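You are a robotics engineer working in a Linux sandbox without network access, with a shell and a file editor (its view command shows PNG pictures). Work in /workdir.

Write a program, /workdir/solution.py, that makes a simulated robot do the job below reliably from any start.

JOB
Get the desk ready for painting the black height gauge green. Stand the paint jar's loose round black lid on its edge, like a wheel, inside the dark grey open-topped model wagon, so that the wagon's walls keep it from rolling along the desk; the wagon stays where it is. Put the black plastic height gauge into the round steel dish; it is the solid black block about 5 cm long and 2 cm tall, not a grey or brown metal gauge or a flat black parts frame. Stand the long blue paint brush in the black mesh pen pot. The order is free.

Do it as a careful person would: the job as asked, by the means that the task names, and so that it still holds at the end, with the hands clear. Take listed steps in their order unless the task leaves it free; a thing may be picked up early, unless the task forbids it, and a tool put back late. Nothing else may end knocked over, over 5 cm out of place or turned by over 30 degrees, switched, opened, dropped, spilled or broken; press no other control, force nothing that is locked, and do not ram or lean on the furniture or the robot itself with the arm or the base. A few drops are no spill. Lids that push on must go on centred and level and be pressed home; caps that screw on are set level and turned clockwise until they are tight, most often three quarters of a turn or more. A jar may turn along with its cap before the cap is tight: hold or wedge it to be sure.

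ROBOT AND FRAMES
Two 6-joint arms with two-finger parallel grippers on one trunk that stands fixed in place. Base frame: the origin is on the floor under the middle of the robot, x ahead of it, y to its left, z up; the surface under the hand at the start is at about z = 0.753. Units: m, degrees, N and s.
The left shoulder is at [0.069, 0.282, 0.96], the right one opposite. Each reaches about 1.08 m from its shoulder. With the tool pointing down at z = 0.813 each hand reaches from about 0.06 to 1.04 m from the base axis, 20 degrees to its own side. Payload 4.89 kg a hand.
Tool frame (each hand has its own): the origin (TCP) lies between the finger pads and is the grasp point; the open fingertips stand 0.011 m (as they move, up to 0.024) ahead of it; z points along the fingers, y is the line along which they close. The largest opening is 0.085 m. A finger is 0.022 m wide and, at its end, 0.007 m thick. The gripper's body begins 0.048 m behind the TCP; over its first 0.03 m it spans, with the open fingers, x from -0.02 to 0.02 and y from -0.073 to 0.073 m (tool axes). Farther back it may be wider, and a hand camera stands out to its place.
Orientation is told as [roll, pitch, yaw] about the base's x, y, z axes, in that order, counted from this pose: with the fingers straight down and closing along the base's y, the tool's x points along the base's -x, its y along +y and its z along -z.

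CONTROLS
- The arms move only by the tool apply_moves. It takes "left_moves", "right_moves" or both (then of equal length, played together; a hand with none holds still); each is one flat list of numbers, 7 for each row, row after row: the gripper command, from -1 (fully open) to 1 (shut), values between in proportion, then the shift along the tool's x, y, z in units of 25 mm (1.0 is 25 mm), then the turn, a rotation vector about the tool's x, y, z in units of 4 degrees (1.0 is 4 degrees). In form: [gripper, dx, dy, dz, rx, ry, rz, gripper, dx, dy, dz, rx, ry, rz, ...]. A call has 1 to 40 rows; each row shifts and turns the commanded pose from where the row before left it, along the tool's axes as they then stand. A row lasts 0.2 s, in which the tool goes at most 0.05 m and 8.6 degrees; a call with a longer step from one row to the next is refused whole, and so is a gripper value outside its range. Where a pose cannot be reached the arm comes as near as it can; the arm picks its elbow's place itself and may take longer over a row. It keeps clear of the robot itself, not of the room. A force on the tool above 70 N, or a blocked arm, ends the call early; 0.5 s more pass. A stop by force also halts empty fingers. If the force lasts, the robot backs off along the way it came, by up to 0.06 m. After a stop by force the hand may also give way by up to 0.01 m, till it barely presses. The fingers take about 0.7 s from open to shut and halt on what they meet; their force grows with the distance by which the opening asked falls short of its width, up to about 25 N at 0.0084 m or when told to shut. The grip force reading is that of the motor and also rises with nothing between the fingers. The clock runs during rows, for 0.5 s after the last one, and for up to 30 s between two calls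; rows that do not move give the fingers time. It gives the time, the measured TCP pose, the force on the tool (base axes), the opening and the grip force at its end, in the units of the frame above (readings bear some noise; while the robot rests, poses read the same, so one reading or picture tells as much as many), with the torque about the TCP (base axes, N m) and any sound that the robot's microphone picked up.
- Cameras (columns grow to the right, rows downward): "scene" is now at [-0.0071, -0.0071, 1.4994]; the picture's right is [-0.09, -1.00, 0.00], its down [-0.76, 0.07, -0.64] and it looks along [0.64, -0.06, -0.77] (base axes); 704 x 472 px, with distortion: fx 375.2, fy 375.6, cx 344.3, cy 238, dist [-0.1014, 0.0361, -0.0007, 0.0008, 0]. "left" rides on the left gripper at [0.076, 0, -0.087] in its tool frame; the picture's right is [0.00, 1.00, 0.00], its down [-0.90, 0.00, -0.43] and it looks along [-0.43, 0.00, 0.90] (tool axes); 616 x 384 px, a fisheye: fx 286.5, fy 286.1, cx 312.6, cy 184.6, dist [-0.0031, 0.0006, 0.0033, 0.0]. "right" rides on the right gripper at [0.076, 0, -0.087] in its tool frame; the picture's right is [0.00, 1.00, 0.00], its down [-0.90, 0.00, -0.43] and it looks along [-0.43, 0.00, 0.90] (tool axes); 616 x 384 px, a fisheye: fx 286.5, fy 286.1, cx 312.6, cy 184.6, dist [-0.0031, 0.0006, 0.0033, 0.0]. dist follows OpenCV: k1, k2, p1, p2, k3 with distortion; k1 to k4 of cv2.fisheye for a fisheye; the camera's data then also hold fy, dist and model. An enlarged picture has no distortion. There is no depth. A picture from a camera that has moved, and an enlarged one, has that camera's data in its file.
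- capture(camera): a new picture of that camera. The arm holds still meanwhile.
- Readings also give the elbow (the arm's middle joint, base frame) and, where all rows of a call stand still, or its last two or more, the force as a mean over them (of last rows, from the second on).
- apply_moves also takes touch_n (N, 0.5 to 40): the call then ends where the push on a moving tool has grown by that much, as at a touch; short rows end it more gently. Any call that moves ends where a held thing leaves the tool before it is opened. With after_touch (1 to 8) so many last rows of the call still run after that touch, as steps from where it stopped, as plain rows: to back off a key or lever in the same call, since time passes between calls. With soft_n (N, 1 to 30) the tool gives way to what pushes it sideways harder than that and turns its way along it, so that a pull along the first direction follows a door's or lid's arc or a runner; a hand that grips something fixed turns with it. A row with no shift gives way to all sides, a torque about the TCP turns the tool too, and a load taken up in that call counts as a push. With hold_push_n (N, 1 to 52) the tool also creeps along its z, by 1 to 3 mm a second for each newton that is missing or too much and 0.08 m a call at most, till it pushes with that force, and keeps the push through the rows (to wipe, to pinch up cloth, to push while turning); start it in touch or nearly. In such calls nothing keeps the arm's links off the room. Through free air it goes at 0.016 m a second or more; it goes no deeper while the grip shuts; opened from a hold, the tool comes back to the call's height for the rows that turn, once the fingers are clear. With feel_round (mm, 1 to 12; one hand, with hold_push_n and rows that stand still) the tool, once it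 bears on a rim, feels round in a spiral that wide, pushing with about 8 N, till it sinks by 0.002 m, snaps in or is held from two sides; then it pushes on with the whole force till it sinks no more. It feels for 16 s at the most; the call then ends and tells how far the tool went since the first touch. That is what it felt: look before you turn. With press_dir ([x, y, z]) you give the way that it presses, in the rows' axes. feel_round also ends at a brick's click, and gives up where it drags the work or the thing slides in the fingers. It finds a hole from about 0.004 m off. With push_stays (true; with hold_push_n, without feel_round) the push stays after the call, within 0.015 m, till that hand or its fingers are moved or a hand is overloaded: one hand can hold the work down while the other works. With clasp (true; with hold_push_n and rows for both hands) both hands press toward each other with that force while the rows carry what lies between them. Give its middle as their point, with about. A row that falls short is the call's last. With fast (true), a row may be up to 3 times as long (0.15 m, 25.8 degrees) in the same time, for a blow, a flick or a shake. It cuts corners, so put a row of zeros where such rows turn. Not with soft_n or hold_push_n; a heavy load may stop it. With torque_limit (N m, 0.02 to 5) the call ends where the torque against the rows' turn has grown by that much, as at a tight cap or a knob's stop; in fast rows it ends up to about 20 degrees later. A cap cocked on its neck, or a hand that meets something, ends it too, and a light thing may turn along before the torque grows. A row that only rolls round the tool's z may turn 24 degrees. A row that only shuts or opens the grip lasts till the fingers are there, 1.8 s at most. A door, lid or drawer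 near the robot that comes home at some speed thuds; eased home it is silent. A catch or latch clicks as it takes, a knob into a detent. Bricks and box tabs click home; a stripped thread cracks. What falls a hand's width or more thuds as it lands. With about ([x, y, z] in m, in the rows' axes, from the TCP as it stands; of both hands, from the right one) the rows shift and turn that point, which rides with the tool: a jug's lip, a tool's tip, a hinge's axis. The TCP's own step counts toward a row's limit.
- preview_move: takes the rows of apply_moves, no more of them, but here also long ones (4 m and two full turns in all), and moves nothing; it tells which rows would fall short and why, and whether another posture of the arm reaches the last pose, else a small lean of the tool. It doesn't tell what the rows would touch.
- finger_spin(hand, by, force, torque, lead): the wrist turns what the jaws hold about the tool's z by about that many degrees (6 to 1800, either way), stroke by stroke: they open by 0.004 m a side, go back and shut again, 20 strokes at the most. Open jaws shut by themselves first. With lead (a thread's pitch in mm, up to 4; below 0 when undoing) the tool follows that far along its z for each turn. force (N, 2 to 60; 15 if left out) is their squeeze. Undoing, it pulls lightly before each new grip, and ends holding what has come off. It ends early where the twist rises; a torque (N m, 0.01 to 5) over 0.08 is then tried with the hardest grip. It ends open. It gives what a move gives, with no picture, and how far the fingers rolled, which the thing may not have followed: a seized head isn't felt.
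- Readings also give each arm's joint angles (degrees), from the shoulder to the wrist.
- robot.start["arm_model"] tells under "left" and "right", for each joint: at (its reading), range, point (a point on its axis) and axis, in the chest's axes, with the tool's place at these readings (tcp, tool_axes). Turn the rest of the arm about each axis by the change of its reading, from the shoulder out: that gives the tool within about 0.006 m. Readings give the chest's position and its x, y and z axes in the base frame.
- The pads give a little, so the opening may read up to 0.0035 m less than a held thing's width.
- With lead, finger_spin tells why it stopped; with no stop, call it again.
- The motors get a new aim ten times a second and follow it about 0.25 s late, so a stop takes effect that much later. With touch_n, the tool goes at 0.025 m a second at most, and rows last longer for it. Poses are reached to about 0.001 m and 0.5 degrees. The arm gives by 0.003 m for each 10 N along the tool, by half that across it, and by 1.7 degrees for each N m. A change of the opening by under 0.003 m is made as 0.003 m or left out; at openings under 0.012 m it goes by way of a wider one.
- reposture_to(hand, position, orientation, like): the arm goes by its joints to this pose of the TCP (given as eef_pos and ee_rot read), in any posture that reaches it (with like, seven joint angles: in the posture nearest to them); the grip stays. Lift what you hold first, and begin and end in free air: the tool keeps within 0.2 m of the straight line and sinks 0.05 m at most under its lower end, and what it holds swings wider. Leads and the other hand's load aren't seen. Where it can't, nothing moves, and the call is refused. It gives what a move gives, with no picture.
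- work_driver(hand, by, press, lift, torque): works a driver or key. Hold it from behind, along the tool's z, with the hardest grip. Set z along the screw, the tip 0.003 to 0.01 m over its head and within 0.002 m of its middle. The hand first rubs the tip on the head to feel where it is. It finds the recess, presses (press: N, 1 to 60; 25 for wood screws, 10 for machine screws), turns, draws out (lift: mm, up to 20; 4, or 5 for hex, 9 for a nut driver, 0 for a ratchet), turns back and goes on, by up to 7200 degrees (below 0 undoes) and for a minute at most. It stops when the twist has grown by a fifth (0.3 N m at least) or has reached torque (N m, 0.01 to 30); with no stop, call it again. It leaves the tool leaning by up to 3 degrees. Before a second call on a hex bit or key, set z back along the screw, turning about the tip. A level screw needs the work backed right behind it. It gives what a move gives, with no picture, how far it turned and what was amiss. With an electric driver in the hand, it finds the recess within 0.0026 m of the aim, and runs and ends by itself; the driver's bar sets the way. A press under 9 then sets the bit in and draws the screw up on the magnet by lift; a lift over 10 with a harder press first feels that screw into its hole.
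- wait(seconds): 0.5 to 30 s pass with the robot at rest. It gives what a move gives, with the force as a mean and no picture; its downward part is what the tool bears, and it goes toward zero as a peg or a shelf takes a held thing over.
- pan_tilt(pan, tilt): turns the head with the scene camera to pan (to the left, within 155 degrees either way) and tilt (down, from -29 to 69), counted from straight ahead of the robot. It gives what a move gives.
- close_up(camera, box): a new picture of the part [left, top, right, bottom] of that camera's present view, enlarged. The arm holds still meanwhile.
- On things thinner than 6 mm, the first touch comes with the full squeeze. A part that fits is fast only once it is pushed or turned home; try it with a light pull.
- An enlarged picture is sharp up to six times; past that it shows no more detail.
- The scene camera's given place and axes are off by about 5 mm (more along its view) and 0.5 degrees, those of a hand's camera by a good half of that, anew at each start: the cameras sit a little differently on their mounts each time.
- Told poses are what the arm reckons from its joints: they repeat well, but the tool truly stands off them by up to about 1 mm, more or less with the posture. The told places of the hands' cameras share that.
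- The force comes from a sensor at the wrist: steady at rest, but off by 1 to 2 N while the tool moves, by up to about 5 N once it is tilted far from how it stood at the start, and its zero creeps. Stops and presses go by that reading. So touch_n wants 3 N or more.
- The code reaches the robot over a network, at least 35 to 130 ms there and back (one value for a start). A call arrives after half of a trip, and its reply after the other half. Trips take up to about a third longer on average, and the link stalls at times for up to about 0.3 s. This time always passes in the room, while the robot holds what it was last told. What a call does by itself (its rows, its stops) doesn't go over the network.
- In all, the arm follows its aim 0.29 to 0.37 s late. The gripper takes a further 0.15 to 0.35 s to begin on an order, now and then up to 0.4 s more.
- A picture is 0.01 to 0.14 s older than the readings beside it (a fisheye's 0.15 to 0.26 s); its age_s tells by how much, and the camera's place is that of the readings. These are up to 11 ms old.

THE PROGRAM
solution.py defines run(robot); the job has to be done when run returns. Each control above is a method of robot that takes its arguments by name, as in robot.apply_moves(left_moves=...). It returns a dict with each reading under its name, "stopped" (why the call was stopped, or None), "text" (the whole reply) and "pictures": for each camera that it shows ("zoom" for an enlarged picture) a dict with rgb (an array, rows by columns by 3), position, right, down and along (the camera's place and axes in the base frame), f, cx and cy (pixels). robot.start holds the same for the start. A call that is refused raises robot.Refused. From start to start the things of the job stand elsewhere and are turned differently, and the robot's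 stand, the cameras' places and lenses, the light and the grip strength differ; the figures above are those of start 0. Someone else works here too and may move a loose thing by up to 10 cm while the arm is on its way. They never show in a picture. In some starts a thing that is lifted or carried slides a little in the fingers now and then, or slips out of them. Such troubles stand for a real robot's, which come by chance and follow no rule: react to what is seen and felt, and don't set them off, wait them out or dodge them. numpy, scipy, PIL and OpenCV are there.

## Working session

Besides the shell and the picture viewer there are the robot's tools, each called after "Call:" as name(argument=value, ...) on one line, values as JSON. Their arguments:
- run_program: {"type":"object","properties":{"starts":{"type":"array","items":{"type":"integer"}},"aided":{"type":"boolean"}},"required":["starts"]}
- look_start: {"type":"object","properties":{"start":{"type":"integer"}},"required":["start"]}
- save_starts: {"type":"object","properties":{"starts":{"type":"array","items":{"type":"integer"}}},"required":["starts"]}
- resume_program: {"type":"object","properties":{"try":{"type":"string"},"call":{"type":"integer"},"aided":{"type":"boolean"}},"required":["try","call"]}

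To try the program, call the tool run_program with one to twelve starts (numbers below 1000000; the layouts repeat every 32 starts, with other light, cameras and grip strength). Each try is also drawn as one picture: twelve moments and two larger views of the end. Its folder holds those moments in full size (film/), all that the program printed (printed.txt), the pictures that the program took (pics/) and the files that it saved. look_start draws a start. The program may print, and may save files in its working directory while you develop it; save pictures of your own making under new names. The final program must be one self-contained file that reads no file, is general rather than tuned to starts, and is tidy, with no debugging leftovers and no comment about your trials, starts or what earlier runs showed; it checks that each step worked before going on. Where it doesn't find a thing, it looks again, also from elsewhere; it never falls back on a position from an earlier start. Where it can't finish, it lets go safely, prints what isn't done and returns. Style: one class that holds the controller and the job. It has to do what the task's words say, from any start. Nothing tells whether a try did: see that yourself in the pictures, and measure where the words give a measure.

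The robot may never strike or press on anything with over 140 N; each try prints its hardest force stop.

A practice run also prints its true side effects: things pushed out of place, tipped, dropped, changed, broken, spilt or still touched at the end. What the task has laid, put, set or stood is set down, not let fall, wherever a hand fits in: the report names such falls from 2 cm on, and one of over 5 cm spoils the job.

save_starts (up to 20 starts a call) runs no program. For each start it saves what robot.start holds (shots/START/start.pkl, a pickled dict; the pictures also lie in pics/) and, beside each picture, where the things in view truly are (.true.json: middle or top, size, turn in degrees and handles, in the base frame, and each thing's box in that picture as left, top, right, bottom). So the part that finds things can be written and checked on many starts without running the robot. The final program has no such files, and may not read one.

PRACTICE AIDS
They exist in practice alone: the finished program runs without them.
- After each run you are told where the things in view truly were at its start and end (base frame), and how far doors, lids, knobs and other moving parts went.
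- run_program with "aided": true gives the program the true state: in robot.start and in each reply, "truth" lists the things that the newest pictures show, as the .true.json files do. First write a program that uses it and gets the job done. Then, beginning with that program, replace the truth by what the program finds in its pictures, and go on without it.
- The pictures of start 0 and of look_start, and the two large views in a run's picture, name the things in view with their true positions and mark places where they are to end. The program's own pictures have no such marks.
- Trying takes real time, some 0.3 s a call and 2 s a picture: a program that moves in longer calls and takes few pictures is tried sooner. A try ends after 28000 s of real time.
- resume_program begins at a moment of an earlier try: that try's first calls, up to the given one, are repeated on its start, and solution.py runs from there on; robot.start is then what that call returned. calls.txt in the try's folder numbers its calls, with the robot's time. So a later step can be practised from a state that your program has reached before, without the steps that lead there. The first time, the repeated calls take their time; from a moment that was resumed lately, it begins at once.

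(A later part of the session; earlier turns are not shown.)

Call:
run_program(starts=[524,525,526,527,528,529,530,531,532,533,534,535])

```text
start 524: the program ran to its end; ended at 368 s after 290 calls; force stops 0; side effects: none; picture: runs/038_start524/film.png
truly, at the start (base frame, m): green paint lid middle [0.432, 0.05, 0.755], turned -90.0 degrees; open wagon floor top [0.458, 0.16, 0.765], turned -143.0 degrees; black height gauge middle [0.731, -0.013, 0.763], turned -135.0 degrees; dish top [0.535, -0.454, 0.764], turned -161.0 degrees; art brush middle [0.482, 0.466, 0.755], turned -152.0 degrees; pen pot middle [0.61, 0.39, 0.799], turned -109.0 degrees; green paint jar middle [0.613, -0.218, 0.77], turned 41.0 degrees; tweezers middle [0.753, 0.284, 0.757], turned -58.0 degrees; rubber stamp middle [0.635, 0.69, 0.788], turned -90.0 degrees; tweezers leg middle [0.755, 0.289, 0.757], turned to -0.0 degrees (shut 0.0, open 5.0); small screwdriver middle [0.79, 0.605, 0.754], turned 28.0 degrees; cross screwdriver middle [0.87, 0.46, 0.765], turned -4.0 degrees; open wagon middle [0.458, 0.16, 0.767], turned -143.0 degrees
truly, at the end (base frame, m): green paint lid middle [0.458, 0.161, 0.781], turned 37.0 degrees; open wagon floor top [0.458, 0.16, 0.765], turned -143.0 degrees; black height gauge middle [0.525, -0.484, 0.773], turned 150.0 degrees; dish top [0.535, -0.454, 0.764], turned -161.0 degrees; art brush middle [0.615, 0.361, 0.847], turned -80.0 degrees; pen pot middle [0.61, 0.39, 0.799], turned -109.0 degrees
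truly, parts that move: tweezers leg turns from 0 (shut) to 5 (open) degrees: -0 at the start, -0 to -0 on the way, -0 at the end; direction slider slides from 0 (shut) to 18 (open) mm: 18 at the start, 18 to 18 on the way, 18 at the end; speed knob turns from 0 (shut) to 270 (open) degrees: 0 at the start, 0 to 0 on the way, 0 at the end; throttle power key slides from 0 (shut) to 2 (open) mm: -0 at the start, -0 to -0 on the way, -0 at the end; keyboard second alt key slides from 0 (shut) to 4 (open) mm: -0 at the start, -0 to -0 on the way, -0 at the end; keyboard back arrow key slides from 0 (shut) to 4 (open) mm: -0 at the start, -0 to -0 on the way, -0 at the end; keyboard down arrow key slides from 0 (shut) to 4 (open) mm: -0 at the start, -0 to -0 on the way, -0 at the end; keyboard second ctrl key slides from 0 (shut) to 4 (open) mm: -0 at the start, -0 to -0 on the way, -0 at the end
Setback: the gauge is not where the head saw it.
Setback: the right hand stopped: stopped in row 9 (right hand): the held thing left the tool; the commanded pose is now the measured one.
Setback: the right hand stopped: stopped in row 6 (right hand): the held thing left the tool; the commanded pose is now the measured one.
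Setback: the left hand stopped: stopped in row 7 (left hand): the held thing left the tool; the commanded pose is now the measured one.
The lid stands in the wagon, the gauge lies in the dish and the brush stands in the pot.

start 525: the program ran to its end; ended at 246 s after 170 calls; force stops 0; side effects: none; picture: runs/038_start525/film.png
truly, at the start (base frame, m): green paint lid middle [0.382, 0.0, 0.755], turned -90.0 degrees; open wagon floor top [0.589, -0.095, 0.765], turned -116.0 degrees; black height gauge middle [0.664, -0.182, 0.763], turned -35.0 degrees; dish top [0.508, -0.286, 0.764], turned -84.0 degrees; art brush middle [0.545, 0.142, 0.755], turned -74.0 degrees; pen pot middle [0.475, 0.331, 0.799], turned -17.0 degrees; steel parts dish middle [0.508, -0.286, 0.771], turned -84.0 degrees; sprue offcut middle [0.497, -0.295, 0.765], turned -49.0 degrees; open wagon middle [0.589, -0.095, 0.767], turned -116.0 degrees; tweezers middle [0.703, 0.234, 0.757], turned -58.0 degrees; green paint jar middle [0.446, -0.124, 0.77], turned 138.0 degrees; tweezers leg middle [0.705, 0.239, 0.757], turned to -0.0 degrees (shut 0.0, open 5.0); scratched height gauge middle [0.745, 0.019, 0.759], turned 180.0 degrees; zip bag middle [0.813, -0.102, 0.754], its own corners [[0.786, -0.079, 0.753], [0.794, -0.131, 0.754], [0.839, -0.124, 0.754], [0.832, -0.073, 0.753]], 100% lying open; model shunter middle [0.71, -0.535, 0.794], turned -90.0 degrees; leaflet bag middle [0.832, -0.119, 0.753], its own corners [[0.792, -0.077, 0.753], [0.787, -0.155, 0.753], [0.871, -0.16, 0.753], [0.876, -0.083, 0.753]], 100% lying open
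truly, at the end (base frame, m): green paint lid middle [0.591, -0.096, 0.781], turned -115.0 degrees; open wagon floor top [0.589, -0.095, 0.765], turned -116.0 degrees; black height gauge middle [0.528, -0.304, 0.774], turned 45.0 degrees; dish top [0.508, -0.286, 0.764], turned -84.0 degrees; art brush middle [0.482, 0.302, 0.847], turned -82.0 degrees; pen pot middle [0.475, 0.331, 0.799], turned -17.0 degrees
truly, parts that move: tweezers leg turns from 0 (shut) to 5 (open) degrees: -0 at the start, -0 to -0 on the way, -0 at the end; keyboard down arrow key slides from 0 (shut) to 4 (open) mm: -0 at the start, -0 to -0 on the way, -0 at the end; open wagon axle turns from 0 (shut) to 360 (open) degrees: -1.2 at the start, -1.2 to -1.2 on the way, -1.2 at the end; open wagon axle turns from 0 (shut) to 360 (open) degrees: -1.2 at the start, -1.2 to -1.2 on the way, -1.2 at the end; open wagon axle turns from 0 (shut) to 360 (open) degrees: -1.2 at the start, -1.2 to -1.2 on the way, -1.2 at the end; keyboard second ctrl key slides from 0 (shut) to 4 (open) mm: -0 at the start, -0 to -0 on the way, -0 at the end; keyboard back arrow key slides from 0 (shut) to 4 (open) mm: -0 at the start, -0 to -0 on the way, -0 at the end; keyboard menu key slides from 0 (shut) to 4 (open) mm: -0 at the start, -0 to -0 on the way, -0 at the end
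The lid stands in the wagon, the gauge lies in the dish and the brush stands in the pot.

start 526: the program ran to its end; ended at 262 s after 196 calls; force stops 0; side effects: none; picture: runs/038_start526/film.png
truly, at the start (base frame, m): green paint lid middle [0.382, 0.05, 0.755], turned -90.0 degrees; open wagon floor top [0.566, 0.179, 0.765], turned 93.0 degrees; black height gauge middle [0.662, 0.052, 0.763], turned -22.0 degrees; dish top [0.579, -0.459, 0.764], turned 92.0 degrees; art brush middle [0.477, 0.104, 0.755], turned -89.0 degrees; pen pot middle [0.625, 0.464, 0.799], turned -132.0 degrees; tweezers middle [0.703, 0.284, 0.757], turned -58.0 degrees; tweezers leg middle [0.705, 0.289, 0.757], turned to -0.0 degrees (shut 0.0, open 5.0); cross screwdriver middle [0.82, 0.46, 0.765], turned -4.0 degrees; open wagon middle [0.566, 0.179, 0.767], turned 93.0 degrees; pencil middle [0.86, 0.425, 0.754], turned 1.0 degrees; green paint jar middle [0.483, -0.073, 0.77], turned 25.0 degrees; small screwdriver middle [0.74, 0.605, 0.754], turned 28.0 degrees; blister pack middle [0.843, 0.169, 0.756], turned -96.0 degrees; scratched height gauge middle [0.745, 0.069, 0.759], turned 180.0 degrees; grey height gauge middle [0.786, 0.076, 0.76], turned -53.0 degrees
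truly, at the end (base frame, m): green paint lid middle [0.566, 0.178, 0.781], turned -87.0 degrees; open wagon floor top [0.566, 0.179, 0.765], turned 93.0 degrees; black height gauge middle [0.606, -0.475, 0.774], turned 45.0 degrees; dish top [0.579, -0.459, 0.764], turned 92.0 degrees; art brush middle [0.635, 0.435, 0.847], turned -77.0 degrees; pen pot middle [0.625, 0.464, 0.799], turned -132.0 degrees
truly, parts that move: tweezers leg turns from 0 (shut) to 5 (open) degrees: -0 at the start, -0 to -0 on the way, -0 at the end; keyboard second alt key slides from 0 (shut) to 4 (open) mm: -0 at the start, -0 to -0 on the way, -0 at the end; speed knob turns from 0 (shut) to 270 (open) degrees: 0 at the start, 0 to 0 on the way, 0 at the end; direction slider slides from 0 (shut) to 18 (open) mm: 18 at the start, 18 to 18 on the way, 18 at the end; throttle power key slides from 0 (shut) to 2 (open) mm: -0 at the start, -0 to -0 on the way, -0 at the end; keyboard forward arrow key slides from 0 (shut) to 4 (open) mm: -0 at the start, -0 to -0 on the way, -0 at the end; keyboard down arrow key slides from 0 (shut) to 4 (open) mm: -0 at the start, -0 to -0 on the way, -0 at the end; model shunter axle turns from 0 (shut) to 360 (open) degrees: 0 at the start, 0 to 0 on the way, 0 at the end
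Setback: the brush is not where the head saw it.
The lid stands in the wagon, the gauge lies in the dish and the brush stands in the pot.

start 527: the program ran to its end; ended at 264 s after 187 calls; force stops 0; side effects: none; picture: runs/038_start527/film.png
truly, at the start (base frame, m): green paint lid middle [0.382, 0.0, 0.755], turned -90.0 degrees; open wagon floor top [0.46, 0.005, 0.765], turned 54.0 degrees; black height gauge middle [0.791, -0.179, 0.763], turned 178.0 degrees; dish top [0.48, -0.501, 0.764], turned 133.0 degrees; art brush middle [0.615, 0.343, 0.755], turned -175.0 degrees; pen pot middle [0.57, 0.179, 0.799], turned -96.0 degrees; green paint jar middle [0.499, -0.315, 0.77], turned -174.0 degrees; open wagon middle [0.46, 0.005, 0.767], turned 54.0 degrees; tweezers middle [0.703, 0.234, 0.757], turned -58.0 degrees; tweezers leg middle [0.705, 0.239, 0.757], turned to -0.0 degrees (shut 0.0, open 5.0); sprue offcut middle [0.483, -0.487, 0.765], turned 168.0 degrees; model shunter middle [0.71, -0.535, 0.794], turned -90.0 degrees; steel parts dish middle [0.48, -0.501, 0.771], turned 133.0 degrees; sprue offcut middle [0.478, -0.517, 0.765], turned 153.0 degrees; zip bag middle [0.813, -0.102, 0.754], its own corners [[0.786, -0.079, 0.753], [0.794, -0.131, 0.754], [0.839, -0.124, 0.754], [0.832, -0.073, 0.753]], 100% lying open; scratched height gauge middle [0.745, 0.019, 0.759], turned 180.0 degrees
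truly, at the end (base frame, m): green paint lid middle [0.458, 0.003, 0.781], turned 53.0 degrees; open wagon floor top [0.46, 0.005, 0.765], turned 54.0 degrees; black height gauge middle [0.45, -0.502, 0.774], turned -90.0 degrees; dish top [0.48, -0.501, 0.764], turned 133.0 degrees; art brush middle [0.567, 0.149, 0.847], turned -95.0 degrees; pen pot middle [0.57, 0.179, 0.799], turned -96.0 degrees; sprue offcut middle [0.483, -0.487, 0.765], turned 168.0 degrees
truly, parts that move: tweezers leg turns from 0 (shut) to 5 (open) degrees: -0 at the start, -0 to -0 on the way, -0 at the end; keyboard forward arrow key slides from 0 (shut) to 4 (open) mm: -0 at the start, -0 to -0 on the way, -0 at the end; keyboard fn key slides from 0 (shut) to 4 (open) mm: -0 at the start, -0 to -0 on the way, -0 at the end; keyboard menu key slides from 0 (shut) to 4 (open) mm: -0 at the start, -0 to -0 on the way, -0 at the end; keyboard second alt key slides from 0 (shut) to 4 (open) mm: -0 at the start, -0 to -0 on the way, -0 at the end; keyboard second ctrl key slides from 0 (shut) to 4 (open) mm: -0 at the start, -0 to -0 on the way, -0 at the end; keyboard slash key slides from 0 (shut) to 4 (open) mm: -0 at the start, -0 to -0 on the way, -0 at the end; keyboard back arrow key slides from 0 (shut) to 4 (open) mm: -0 at the start, -0 to -0 on the way, -0 at the end
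Setback: the brush is not where the head saw it.
The lid stands in the wagon, the gauge lies in the dish and the brush stands in the pot.

start 528: the program ran to its end; ended at 230 s after 178 calls; force stops 0; side effects: none; picture: runs/038_start528/film.png
truly, at the start (base frame, m): green paint lid middle [0.382, -0.05, 0.755], turned -90.0 degrees; open wagon floor top [0.581, -0.167, 0.765], turned -46.0 degrees; black height gauge middle [0.779, -0.273, 0.763], turned -133.0 degrees; dish top [0.492, -0.422, 0.764], turned -132.0 degrees; art brush middle [0.438, 0.307, 0.755], turned 140.0 degrees; pen pot middle [0.602, 0.271, 0.801], turned -87.0 degrees; open wagon middle [0.581, -0.167, 0.767], turned -46.0 degrees; steel parts dish middle [0.492, -0.422, 0.771], turned -132.0 degrees; sprue offcut middle [0.478, -0.42, 0.765], turned -97.0 degrees; green paint jar middle [0.387, -0.262, 0.77], turned 22.0 degrees; tweezers middle [0.703, 0.184, 0.757], turned -58.0 degrees; tweezers leg middle [0.705, 0.189, 0.757], turned to -0.0 degrees (shut 0.0, open 5.0); zip bag middle [0.813, -0.152, 0.754], its own corners [[0.786, -0.129, 0.753], [0.794, -0.181, 0.754], [0.839, -0.174, 0.754], [0.832, -0.123, 0.753]], 100% lying open; leaflet bag middle [0.831, -0.169, 0.753], its own corners [[0.792, -0.127, 0.753], [0.787, -0.205, 0.753], [0.871, -0.21, 0.753], [0.876, -0.133, 0.753]], 100% lying open; studded height gauge middle [0.766, -0.066, 0.759], turned -82.0 degrees; model shunter middle [0.71, -0.585, 0.794], turned -90.0 degrees
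truly, at the end (base frame, m): green paint lid middle [0.582, -0.169, 0.781], turned 134.0 degrees; open wagon floor top [0.581, -0.167, 0.765], turned -46.0 degrees; black height gauge middle [0.493, -0.393, 0.774], turned -180.0 degrees; dish top [0.492, -0.422, 0.764], turned -132.0 degrees; art brush middle [0.602, 0.241, 0.848], turned -90.0 degrees; pen pot middle [0.602, 0.271, 0.801], turned -87.0 degrees; steel parts dish middle [0.492, -0.422, 0.771], turned -132.0 degrees
truly, parts that move: tweezers leg turns from 0 (shut) to 5 (open) degrees: -0 at the start, -0 to -0 on the way, -0 at the end; keyboard menu key slides from 0 (shut) to 4 (open) mm: -0 at the start, -0 to -0 on the way, -0 at the end; keyboard second ctrl key slides from 0 (shut) to 4 (open) mm: -0 at the start, -0 to -0 on the way, -0 at the end; keyboard fn key slides from 0 (shut) to 4 (open) mm: -0 at the start, -0 to -0 on the way, -0 at the end; keyboard back arrow key slides from 0 (shut) to 4 (open) mm: -0 at the start, -0 to -0 on the way, -0 at the end; keyboard second alt key slides from 0 (shut) to 4 (open) mm: -0 at the start, -0 to -0 on the way, -0 at the end; keyboard down arrow key slides from 0 (shut) to 4 (open) mm: -0 at the start, -0 to -0 on the way, -0 at the end; keyboard second shift key slides from 0 (shut) to 4 (open) mm: -0 at the start, -0 to -0 on the way, -0 at the end
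Setback: the gauge is not where the head saw it.
The lid stands in the wagon, the gauge lies in the dish and the brush stands in the pot.

start 529: the program ran to its end; ended at 222 s after 155 calls; force stops 0; side effects: none; picture: runs/038_start529/film.png
truly, at the start (base frame, m): green paint lid middle [0.382, 0.0, 0.755], turned -90.0 degrees; open wagon floor top [0.456, -0.16, 0.765], turned 102.0 degrees; black height gauge middle [0.742, -0.246, 0.763], turned -128.0 degrees; dish top [0.447, -0.376, 0.764], turned -13.0 degrees; art brush middle [0.437, 0.374, 0.755], turned -160.0 degrees; pen pot middle [0.454, 0.136, 0.799], turned 122.0 degrees; tweezers middle [0.703, 0.234, 0.757], turned -58.0 degrees; tweezers leg middle [0.705, 0.239, 0.757], turned to -0.0 degrees (shut 0.0, open 5.0); green paint jar middle [0.465, -0.027, 0.77], turned -151.0 degrees; scratched height gauge middle [0.745, 0.019, 0.759], turned 180.0 degrees; desk lamp head middle [0.966, 0.179, 1.17], turned to -0.0 degrees (shut -25.0, open 50.0); grey height gauge middle [0.786, 0.026, 0.76], turned -53.0 degrees; studded height gauge middle [0.766, -0.016, 0.759], turned -82.0 degrees; sprue offcut middle [0.44, -0.362, 0.765], turned 7.0 degrees; steel parts dish middle [0.447, -0.376, 0.771], turned -13.0 degrees; sprue offcut middle [0.452, -0.39, 0.765], turned 22.0 degrees
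truly, at the end (base frame, m): green paint lid middle [0.455, -0.163, 0.781], turned 101.0 degrees; open wagon floor top [0.456, -0.16, 0.765], turned 102.0 degrees; black height gauge middle [0.475, -0.355, 0.774], turned -60.0 degrees; dish top [0.447, -0.376, 0.764], turned -13.0 degrees; art brush middle [0.452, 0.106, 0.847], turned -99.0 degrees; pen pot middle [0.454, 0.136, 0.799], turned 122.0 degrees; sprue offcut middle [0.452, -0.39, 0.765], turned 22.0 degrees; sprue offcut middle [0.44, -0.362, 0.765], turned 7.0 degrees; steel parts dish middle [0.447, -0.376, 0.771], turned -13.0 degrees
truly, parts that move: tweezers leg turns from 0 (shut) to 5 (open) degrees: -0 at the start, -0 to -0 on the way, -0 at the end; desk lamp head turns from -25 (shut) to 50 (open) degrees: -0 at the start, -0 to -0 on the way, -0 at the end; keyboard second ctrl key slides from 0 (shut) to 4 (open) mm: -0 at the start, -0 to -0 on the way, -0 at the end; keyboard back arrow key slides from 0 (shut) to 4 (open) mm: -0 at the start, -0 to -0 on the way, -0 at the end; keyboard menu key slides from 0 (shut) to 4 (open) mm: -0 at the start, -0 to -0 on the way, -0 at the end; keyboard down arrow key slides from 0 (shut) to 4 (open) mm: -0 at the start, -0 to -0 on the way, -0 at the end; keyboard fn key slides from 0 (shut) to 4 (open) mm: -0 at the start, -0 to -0 on the way, -0 at the end; keyboard forward arrow key slides from 0 (shut) to 4 (open) mm: -0 at the start, -0 to -0 on the way, -0 at the end
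The lid stands in the wagon, the gauge lies in the dish and the brush stands in the pot.

start 530: the program ran to its end; ended at 210 s after 155 calls; force stops 0; side effects: none; picture: runs/038_start530/film.png
truly, at the start (base frame, m): green paint lid middle [0.382, 0.0, 0.755], turned -90.0 degrees; open wagon floor top [0.575, 0.069, 0.765], turned -79.0 degrees; black height gauge middle [0.769, -0.202, 0.763], turned 86.0 degrees; dish top [0.515, -0.278, 0.764], turned -88.0 degrees; art brush middle [0.444, 0.104, 0.755], turned 171.0 degrees; pen pot middle [0.475, 0.361, 0.799], turned -141.0 degrees; green paint jar middle [0.575, -0.118, 0.77], turned 63.0 degrees; tweezers middle [0.703, 0.234, 0.757], turned -58.0 degrees; tweezers leg middle [0.705, 0.239, 0.757], turned to -0.0 degrees (shut 0.0, open 5.0); steel parts dish middle [0.515, -0.278, 0.771], turned -88.0 degrees; sprue offcut middle [0.503, -0.287, 0.765], turned -53.0 degrees; desk lamp head middle [0.966, 0.179, 1.17], turned to -0.0 degrees (shut -25.0, open 50.0); open wagon middle [0.575, 0.069, 0.767], turned -79.0 degrees; cross screwdriver middle [0.82, 0.41, 0.765], turned -4.0 degrees; scratched height gauge middle [0.745, 0.019, 0.759], turned 180.0 degrees; blister pack middle [0.843, 0.119, 0.756], turned -96.0 degrees
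truly, at the end (base frame, m): green paint lid middle [0.577, 0.067, 0.781], turned -79.0 degrees; open wagon floor top [0.575, 0.069, 0.765], turned -79.0 degrees; black height gauge middle [0.537, -0.295, 0.774], turned 45.0 degrees; dish top [0.515, -0.278, 0.764], turned -88.0 degrees; art brush middle [0.48, 0.332, 0.847], turned -78.0 degrees; pen pot middle [0.475, 0.361, 0.799], turned -141.0 degrees
truly, parts that move: tweezers leg turns from 0 (shut) to 5 (open) degrees: -0 at the start, -0 to -0 on the way, -0 at the end; desk lamp head turns from -25 (shut) to 50 (open) degrees: -0 at the start, -0 to -0 on the way, -0 at the end; keyboard fn key slides from 0 (shut) to 4 (open) mm: -0 at the start, -0 to -0 on the way, -0 at the end; keyboard menu key slides from 0 (shut) to 4 (open) mm: -0 at the start, -0 to -0 on the way, -0 at the end; keyboard second alt key slides from 0 (shut) to 4 (open) mm: -0 at the start, -0 to -0 on the way, -0 at the end; keyboard second ctrl key slides from 0 (shut) to 4 (open) mm: -0 at the start, -0 to -0 on the way, -0 at the end; keyboard back arrow key slides from 0 (shut) to 4 (open) mm: -0 at the start, -0 to -0 on the way, -0 at the end; keyboard down arrow key slides from 0 (shut) to 4 (open) mm: -0 at the start, -0 to -0 on the way, -0 at the end
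The lid stands in the wagon, the gauge lies in the dish and the brush stands in the pot.

start 531: the program ran to its end; ended at 243 s after 178 calls; force stops 0; side effects: none; picture: runs/038_start531/film.png
truly, at the start (base frame, m): green paint lid middle [0.382, 0.0, 0.755], turned -90.0 degrees; open wagon floor top [0.584, 0.174, 0.765], turned -33.0 degrees; black height gauge middle [0.728, -0.237, 0.763], turned -146.0 degrees; dish top [0.457, -0.427, 0.764], turned -34.0 degrees; art brush middle [0.432, 0.218, 0.755], turned 58.0 degrees; pen pot middle [0.522, 0.499, 0.799], turned -31.0 degrees; open wagon middle [0.584, 0.174, 0.767], turned -33.0 degrees; green paint jar middle [0.51, -0.107, 0.77], turned -134.0 degrees; tweezers middle [0.703, 0.234, 0.757], turned -58.0 degrees; tweezers leg middle [0.705, 0.239, 0.757], turned to -0.0 degrees (shut 0.0, open 5.0)
truly, at the end (base frame, m): green paint lid middle [0.585, 0.174, 0.781], turned -33.0 degrees; open wagon floor top [0.584, 0.174, 0.765], turned -33.0 degrees; black height gauge middle [0.431, -0.435, 0.774], turned -75.0 degrees; dish top [0.457, -0.427, 0.764], turned -34.0 degrees; art brush middle [0.528, 0.47, 0.847], turned -72.0 degrees; pen pot middle [0.522, 0.499, 0.799], turned -31.0 degrees; sprue offcut middle [0.457, -0.442, 0.765], turned 1.0 degrees; steel parts dish middle [0.457, -0.427, 0.771], turned -34.0 degrees
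truly, parts that move: tweezers leg turns from 0 (shut) to 5 (open) degrees: -0 at the start, -0 to -0 on the way, -0 at the end; keyboard second ctrl key slides from 0 (shut) to 4 (open) mm: -0 at the start, -0 to -0 on the way, -0 at the end; keyboard back arrow key slides from 0 (shut) to 4 (open) mm: -0 at the start, -0 to -0 on the way, -0 at the end; keyboard menu key slides from 0 (shut) to 4 (open) mm: -0 at the start, -0 to -0 on the way, -0 at the end; keyboard down arrow key slides from 0 (shut) to 4 (open) mm: -0 at the start, -0 to -0 on the way, -0 at the end; keyboard fn key slides from 0 (shut) to 4 (open) mm: -0 at the start, -0 to -0 on the way, -0 at the end; keyboard forward arrow key slides from 0 (shut) to 4 (open) mm: -0 at the start, -0 to -0 on the way, -0 at the end; keyboard second alt key slides from 0 (shut) to 4 (open) mm: -0 at the start, -0 to -0 on the way, -0 at the end
Setback: the brush is not where the head saw it.
The lid stands in the wagon, the gauge lies in the dish and the brush stands in the pot.

start 532: the program ran to its end; ended at 282 s after 202 calls; force stops 0; side effects: none; picture: runs/038_start532/film.png
truly, at the start (base frame, m): green paint lid middle [0.382, 0.0, 0.755], turned -90.0 degrees; open wagon floor top [0.556, -0.001, 0.765], turned 55.0 degrees; black height gauge middle [0.786, 0.192, 0.763], turned 85.0 degrees; dish top [0.46, -0.488, 0.764], turned 0.0 degrees; art brush middle [0.437, 0.185, 0.755], turned 163.0 degrees; pen pot middle [0.503, 0.353, 0.799], turned -51.0 degrees; open wagon middle [0.556, -0.001, 0.767], turned 55.0 degrees; tweezers middle [0.703, 0.234, 0.757], turned -58.0 degrees; tweezers leg middle [0.705, 0.239, 0.757], turned to -0.0 degrees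 (shut 0.0, open 5.0); green paint jar middle [0.403, -0.24, 0.77], turned 139.0 degrees; desk lamp head middle [0.966, 0.179, 1.17], turned to -0.0 degrees (shut -25.0, open 50.0)
truly, at the end (base frame, m): green paint lid middle [0.559, 0.0, 0.781], turned -125.0 degrees; open wagon floor top [0.556, -0.001, 0.765], turned 55.0 degrees; black height gauge middle [0.478, -0.465, 0.774], turned 135.0 degrees; dish top [0.46, -0.488, 0.764], turned 0.0 degrees; art brush middle [0.508, 0.324, 0.846], turned -81.0 degrees; pen pot middle [0.503, 0.353, 0.799], turned -51.0 degrees; sprue offcut middle [0.45, -0.476, 0.765], turned 20.0 degrees; steel parts dish middle [0.46, -0.488, 0.771], turned 0.0 degrees; sprue offcut middle [0.468, -0.5, 0.765], turned 35.0 degrees
truly, parts that move: tweezers leg turns from 0 (shut) to 5 (open) degrees: -0 at the start, -0 to -0 on the way, -0 at the end; desk lamp head turns from -25 (shut) to 50 (open) degrees: -0 at the start, -0 to -0 on the way, -0 at the end; number pad one key slides from 0 (shut) to 3 (open) mm: -0 at the start, -0 to -0 on the way, -0 at the end; number pad zero key slides from 0 (shut) to 3 (open) mm: -0 at the start, -0 to -0 on the way, -0 at the end; number pad four key slides from 0 (shut) to 3 (open) mm: -0 at the start, -0 to -0 on the way, -0 at the end; number pad two key slides from 0 (shut) to 3 (open) mm: -0 at the start, -0 to -0 on the way, -0 at the end; speed knob turns from 0 (shut) to 270 (open) degrees: 0 at the start, 0 to 0 on the way, 0 at the end; direction slider slides from 0 (shut) to 18 (open) mm: 18 at the start, 18 to 18 on the way, 18 at the end
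The lid stands in the wagon, the gauge lies in the dish and the brush stands in the pot.

start 533: the program ran to its end; ended at 216 s after 151 calls; force stops 0; side effects: none; picture: runs/038_start533/film.png
truly, at the start (base frame, m): green paint lid middle [0.382, 0.0, 0.755], turned -90.0 degrees; open wagon floor top [0.547, -0.023, 0.765], turned 62.0 degrees; black height gauge middle [0.739, -0.132, 0.763], turned -82.0 degrees; dish top [0.532, -0.279, 0.764], turned -7.0 degrees; art brush middle [0.439, 0.069, 0.755], turned 15.0 degrees; pen pot middle [0.492, 0.288, 0.799], turned -80.0 degrees; model shunter middle [0.71, -0.535, 0.794], turned -90.0 degrees; sprue offcut middle [0.538, -0.292, 0.765], turned 28.0 degrees; steel parts dish middle [0.532, -0.279, 0.771], turned -7.0 degrees; speed knob middle [0.821, -0.562, 0.818], turned to 0.0 degrees (shut 0.0, open 270.0); tweezers middle [0.703, 0.234, 0.757], turned -58.0 degrees; tweezers leg middle [0.705, 0.239, 0.757], turned to -0.0 degrees (shut 0.0, open 5.0); open wagon middle [0.547, -0.023, 0.767], turned 62.0 degrees; keyboard forward arrow key middle [0.915, -0.287, 0.773], slid to -0.0 (shut 0.0, open 0.004); keyboard down arrow key middle [0.917, -0.268, 0.773], slid to -0.0 (shut 0.0, open 0.004); keyboard back arrow key middle [0.919, -0.249, 0.773], slid to -0.0 (shut 0.0, open 0.004)
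truly, at the end (base frame, m): green paint lid middle [0.546, -0.026, 0.781], turned -123.0 degrees; open wagon floor top [0.547, -0.023, 0.765], turned 62.0 degrees; black height gauge middle [0.562, -0.268, 0.774], turned -61.0 degrees; dish top [0.532, -0.279, 0.764], turned -7.0 degrees; art brush middle [0.498, 0.258, 0.847], turned -83.0 degrees; pen pot middle [0.492, 0.288, 0.799], turned -80.0 degrees
truly, parts that move: speed knob turns from 0 (shut) to 270 (open) degrees: 0 at the start, 0 to 0 on the way, 0 at the end; tweezers leg turns from 0 (shut) to 5 (open) degrees: -0 at the start, -0 to -0 on the way, -0 at the end; keyboard forward arrow key slides from 0 (shut) to 4 (open) mm: -0 at the start, -0 to -0 on the way, -0 at the end; keyboard down arrow key slides from 0 (shut) to 4 (open) mm: -0 at the start, -0 to -0 on the way, -0 at the end; keyboard back arrow key slides from 0 (shut) to 4 (open) mm: -0 at the start, -0 to -0 on the way, -0 at the end; direction slider slides from 0 (shut) to 18 (open) mm: 18 at the start, 18 to 18 on the way, 18 at the end; keyboard up arrow key slides from 0 (shut) to 4 (open) mm: -0 at the start, -0 to -0 on the way, -0 at the end; keyboard second ctrl key slides from 0 (shut) to 4 (open) mm: -0 at the start, -0 to -0 on the way, -0 at the end
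The lid stands in the wagon, the gauge lies in the dish and the brush stands in the pot.

start 534: the program ran to its end; ended at 215 s after 156 calls; force stops 0; side effects: none; picture: runs/038_start534/film.png
truly, at the start (base frame, m): green paint lid middle [0.382, 0.05, 0.755], turned -90.0 degrees; open wagon floor top [0.622, 0.073, 0.765], turned -92.0 degrees; black height gauge middle [0.709, -0.185, 0.763], turned -127.0 degrees; dish top [0.556, -0.318, 0.764], turned 62.0 degrees; art brush middle [0.44, 0.218, 0.755], turned -20.0 degrees; pen pot middle [0.447, 0.446, 0.799], turned 53.0 degrees; steel parts dish middle [0.556, -0.318, 0.771], turned 62.0 degrees; tweezers middle [0.703, 0.284, 0.757], turned -58.0 degrees; tweezers leg middle [0.705, 0.289, 0.757], turned to -0.0 degrees (shut 0.0, open 5.0); green paint jar middle [0.491, 0.009, 0.77], turned 29.0 degrees; desk lamp head middle [0.966, 0.229, 1.17], turned to -0.0 degrees (shut -25.0, open 50.0); open wagon middle [0.622, 0.073, 0.767], turned -92.0 degrees; zip bag middle [0.813, -0.052, 0.754], its own corners [[0.786, -0.029, 0.753], [0.794, -0.081, 0.754], [0.839, -0.074, 0.754], [0.832, -0.023, 0.753]], 100% lying open; studded height gauge middle [0.766, 0.034, 0.759], turned -82.0 degrees; leaflet bag middle [0.832, -0.069, 0.753], its own corners [[0.792, -0.027, 0.753], [0.787, -0.105, 0.753], [0.871, -0.11, 0.753], [0.876, -0.033, 0.753]], 100% lying open; cross screwdriver middle [0.82, 0.46, 0.765], turned -4.0 degrees
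truly, at the end (base frame, m): green paint lid middle [0.622, 0.078, 0.781], turned 88.0 degrees; open wagon floor top [0.622, 0.073, 0.765], turned -92.0 degrees; black height gauge middle [0.55, -0.288, 0.774], turned -165.0 degrees; dish top [0.556, -0.318, 0.764], turned 62.0 degrees; art brush middle [0.459, 0.419, 0.847], turned -66.0 degrees; pen pot middle [0.447, 0.446, 0.799], turned 53.0 degrees
truly, parts that move: tweezers leg turns from 0 (shut) to 5 (open) degrees: -0 at the start, -0 to -0 on the way, -0 at the end; desk lamp head turns from -25 (shut) to 50 (open) degrees: -0 at the start, -0 to -0 on the way, -0 at the end; keyboard second ctrl key slides from 0 (shut) to 4 (open) mm: -0 at the start, -0 to -0 on the way, -0 at the end; keyboard menu key slides from 0 (shut) to 4 (open) mm: -0 at the start, -0 to -0 on the way, -0 at the end; keyboard back arrow key slides from 0 (shut) to 4 (open) mm: -0 at the start, -0 to -0 on the way, -0 at the end; keyboard down arrow key slides from 0 (shut) to 4 (open) mm: -0 at the start, -0 to -0 on the way, -0 at the end; keyboard fn key slides from 0 (shut) to 4 (open) mm: -0 at the start, -0 to -0 on the way, -0 at the end; keyboard forward arrow key slides from 0 (shut) to 4 (open) mm: -0 at the start, -0 to -0 on the way, -0 at the end
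The lid stands in the wagon, the gauge lies in the dish and the brush stands in the pot.

start 535: the program ran to its end; ended at 216 s after 156 calls; force stops 0; side effects: none; picture: runs/038_start535/film.png
truly, at the start (base frame, m): green paint lid middle [0.382, 0.05, 0.755], turned -90.0 degrees; open wagon floor top [0.463, 0.086, 0.765], turned 52.0 degrees; black height gauge middle [0.682, 0.002, 0.763], turned 97.0 degrees; dish top [0.563, -0.305, 0.764], turned 56.0 degrees; art brush middle [0.539, 0.473, 0.755], turned -56.0 degrees; pen pot middle [0.492, 0.235, 0.799], turned -7.0 degrees; green paint jar middle [0.532, -0.018, 0.77], turned -128.0 degrees; steel parts dish middle [0.563, -0.305, 0.771], turned 56.0 degrees; open wagon middle [0.463, 0.086, 0.767], turned 52.0 degrees; tweezers middle [0.703, 0.284, 0.757], turned -58.0 degrees; tweezers leg middle [0.705, 0.289, 0.757], turned to -0.0 degrees (shut 0.0, open 5.0)
truly, at the end (base frame, m): green paint lid middle [0.461, 0.083, 0.781], turned 53.0 degrees; open wagon floor top [0.463, 0.086, 0.765], turned 51.0 degrees; black height gauge middle [0.56, -0.278, 0.774], turned -165.0 degrees; dish top [0.563, -0.305, 0.764], turned 56.0 degrees; art brush middle [0.488, 0.205, 0.847], turned -93.0 degrees; pen pot middle [0.492, 0.235, 0.799], turned -7.0 degrees
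truly, parts that move: tweezers leg turns from 0 (shut) to 5 (open) degrees: -0 at the start, -0 to -0 on the way, -0 at the end; keyboard second alt key slides from 0 (shut) to 4 (open) mm: -0 at the start, -0 to -0 on the way, -0 at the end; keyboard forward arrow key slides from 0 (shut) to 4 (open) mm: -0 at the start, -0 to -0 on the way, -0 at the end; keyboard down arrow key slides from 0 (shut) to 4 (open) mm: -0 at the start, -0 to -0 on the way, -0 at the end; speed knob turns from 0 (shut) to 270 (open) degrees: 0 at the start, 0 to 0 on the way, 0 at the end; keyboard back arrow key slides from 0 (shut) to 4 (open) mm: -0 at the start, -0 to -0 on the way, -0 at the end; keyboard second ctrl key slides from 0 (shut) to 4 (open) mm: -0 at the start, -0 to -0 on the way, -0 at the end; model shunter axle turns from 0 (shut) to 360 (open) degrees: 0 at the start, 0 to 0 on the way, 0 at the end
The lid stands in the wagon, the gauge lies in the dish and the brush stands in the pot.
```

View /workdir/runs/038_start524/film.png

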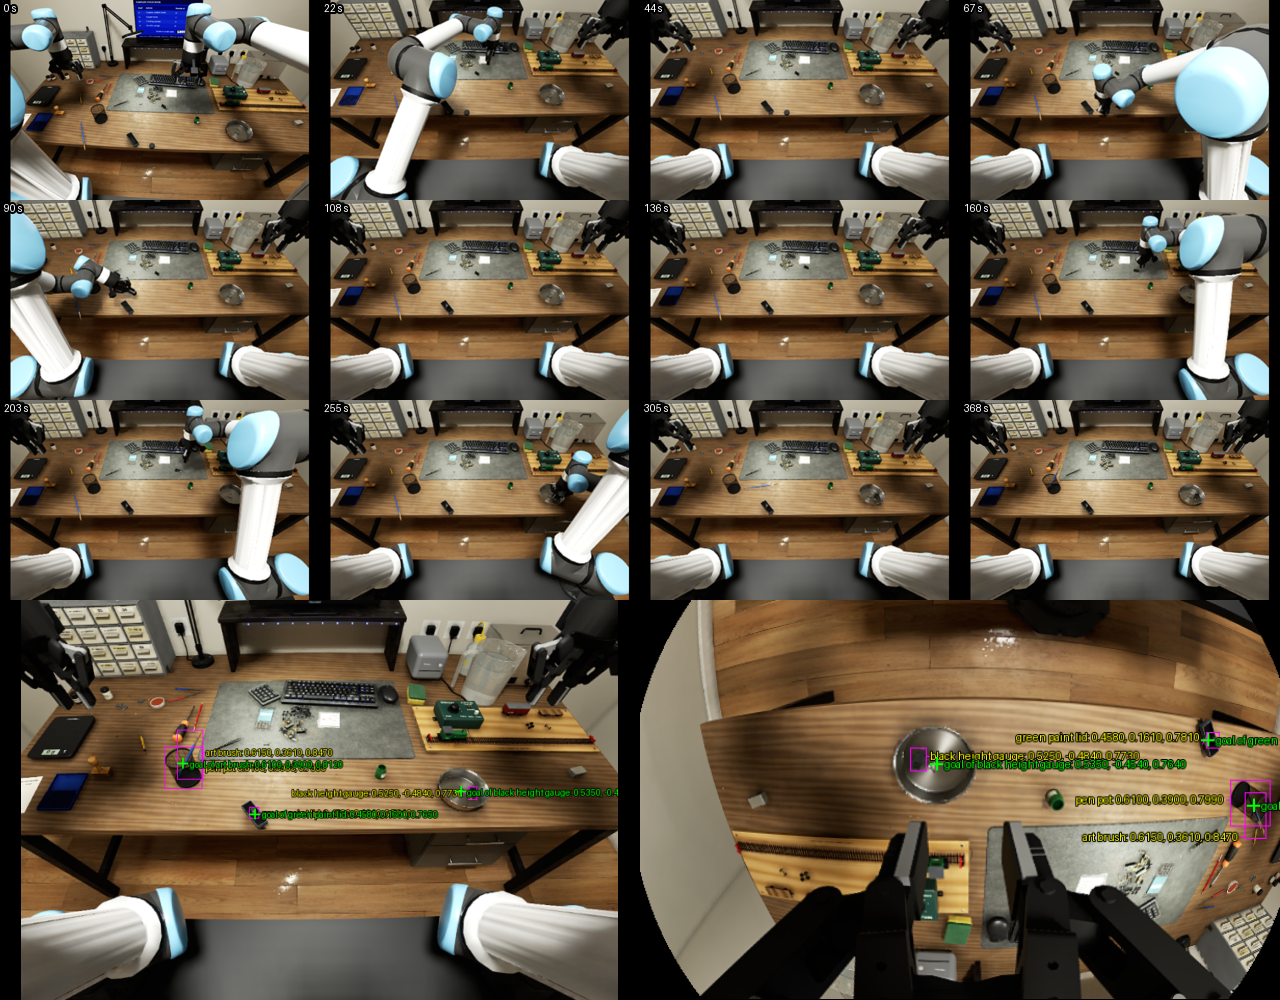

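```bash
cd /workdir; cat runs/038_start524/printed.txt; grep -n -i "left the tool\|stopped" runs/038_start524/calls.txt | cut -c1-220; ls runs/038_start524 runs/038_start524/film; for r in runs/035_* runs/036_* runs/038_*; do n=$(grep -c "left the tool" $r/printed.txt); m=$(grep -c "Setback" $r/printed.txt); echo "$r slips=$n setbacks=$m $(tail -1 $r/printed.txt | cut -c1-40)"; done; cmp solution.py dev/final_036.py && echo same
```

```text
Setback: the gauge is not where the head saw it.
Setback: the right hand stopped: stopped in row 9 (right hand): the held thing left the tool; the commanded pose is now the measured one.
Setback: the right hand stopped: stopped in row 6 (right hand): the held thing left the tool; the commanded pose is now the measured one.
Setback: the left hand stopped: stopped in row 7 (left hand): the held thing left the tool; the commanded pose is now the measured one.
The lid stands in the wagon, the gauge lies in the dish and the brush stands in the pot.
runs/038_start524:
calls.txt
film
film.png
pics
printed.txt
solution.py

runs/038_start524/film:
00_0s.png
01_22s.png
02_44s.png
03_67s.png
04_90s.png
05_108s.png
06_136s.png
07_160s.png
08_203s.png
09_255s.png
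10_305s.png
11_368s.png
runs/035_start423 slips=0 setbacks=0 The lid stands in the wagon, the gauge l
runs/035_start425 slips=0 setbacks=1 The lid stands in the wagon, the gauge l
runs/035_start426 slips=0 setbacks=1 The lid stands in the wagon, the gauge l
runs/035_start427 slips=0 setbacks=1 The lid stands in the wagon, the gauge l
runs/035_start428 slips=0 setbacks=1 The lid stands in the wagon, the gauge l
runs/035_start429 slips=0 setbacks=1 The lid stands in the wagon, the gauge l
runs/035_start430 slips=1 setbacks=1 The lid stands in the wagon, the gauge l
runs/035_start431 slips=0 setbacks=1 The lid stands in the wagon, the gauge l
runs/035_start432 slips=0 setbacks=0 The lid stands in the wagon, the gauge l
runs/035_start433 slips=0 setbacks=0 The lid stands in the wagon, the gauge l
runs/035_start434 slips=0 setbacks=0 The lid stands in the wagon, the gauge l
runs/035_start435 slips=0 setbacks=1 The lid stands in the wagon, the gauge l
runs/036_start512 slips=0 setbacks=0 The lid stands in the wagon, the gauge l
runs/036_start513 slips=0 setbacks=1 The lid stands in the wagon, the gauge l
runs/036_start514 slips=0 setbacks=0 The lid stands in the wagon, the gauge l
runs/036_start515 slips=0 setbacks=0 The lid stands in the wagon, the gauge l
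runs/036_start516 slips=0 setbacks=0 The lid stands in the wagon, the gauge l
runs/036_start517 slips=0 setbacks=0 The lid stands in the wagon, the gauge l
runs/036_start518 slips=1 setbacks=1 The lid stands in the wagon, the gauge l
runs/036_start519 slips=0 setbacks=0 The lid stands in the wagon, the gauge l
runs/036_start520 slips=0 setbacks=0 The lid stands in the wagon, the gauge l
runs/036_start521 slips=1 setbacks=1 The lid stands in the wagon, the gauge l
runs/036_start522 slips=0 setbacks=0 The lid stands in the wagon, the gauge l
runs/036_start523 slips=0 setbacks=0 The lid stands in the wagon, the gauge l
runs/038_start524 slips=3 setbacks=4 The lid stands in the wagon, the gauge l
runs/038_start525 slips=0 setbacks=0 The lid stands in the wagon, the gauge l
runs/038_start526 slips=0 setbacks=1 The lid stands in the wagon, the gauge l
runs/038_start527 slips=0 setbacks=1 The lid stands in the wagon, the gauge l
runs/038_start528 slips=0 setbacks=1 The lid stands in the wagon, the gauge l
runs/038_start529 slips=0 setbacks=0 The lid stands in the wagon, the gauge l
runs/038_start530 slips=0 setbacks=0 The lid stands in the wagon, the gauge l
runs/038_start531 slips=0 setbacks=1 The lid stands in the wagon, the gauge l
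runs/038_start532 slips=0 setbacks=0 The lid stands in the wagon, the gauge l
runs/038_start533 slips=0 setbacks=0 The lid stands in the wagon, the gauge l
runs/038_start534 slips=0 setbacks=0 The lid stands in the wagon, the gauge l
runs/038_start535 slips=0 setbacks=0 The lid stands in the wagon, the gauge l
same
```

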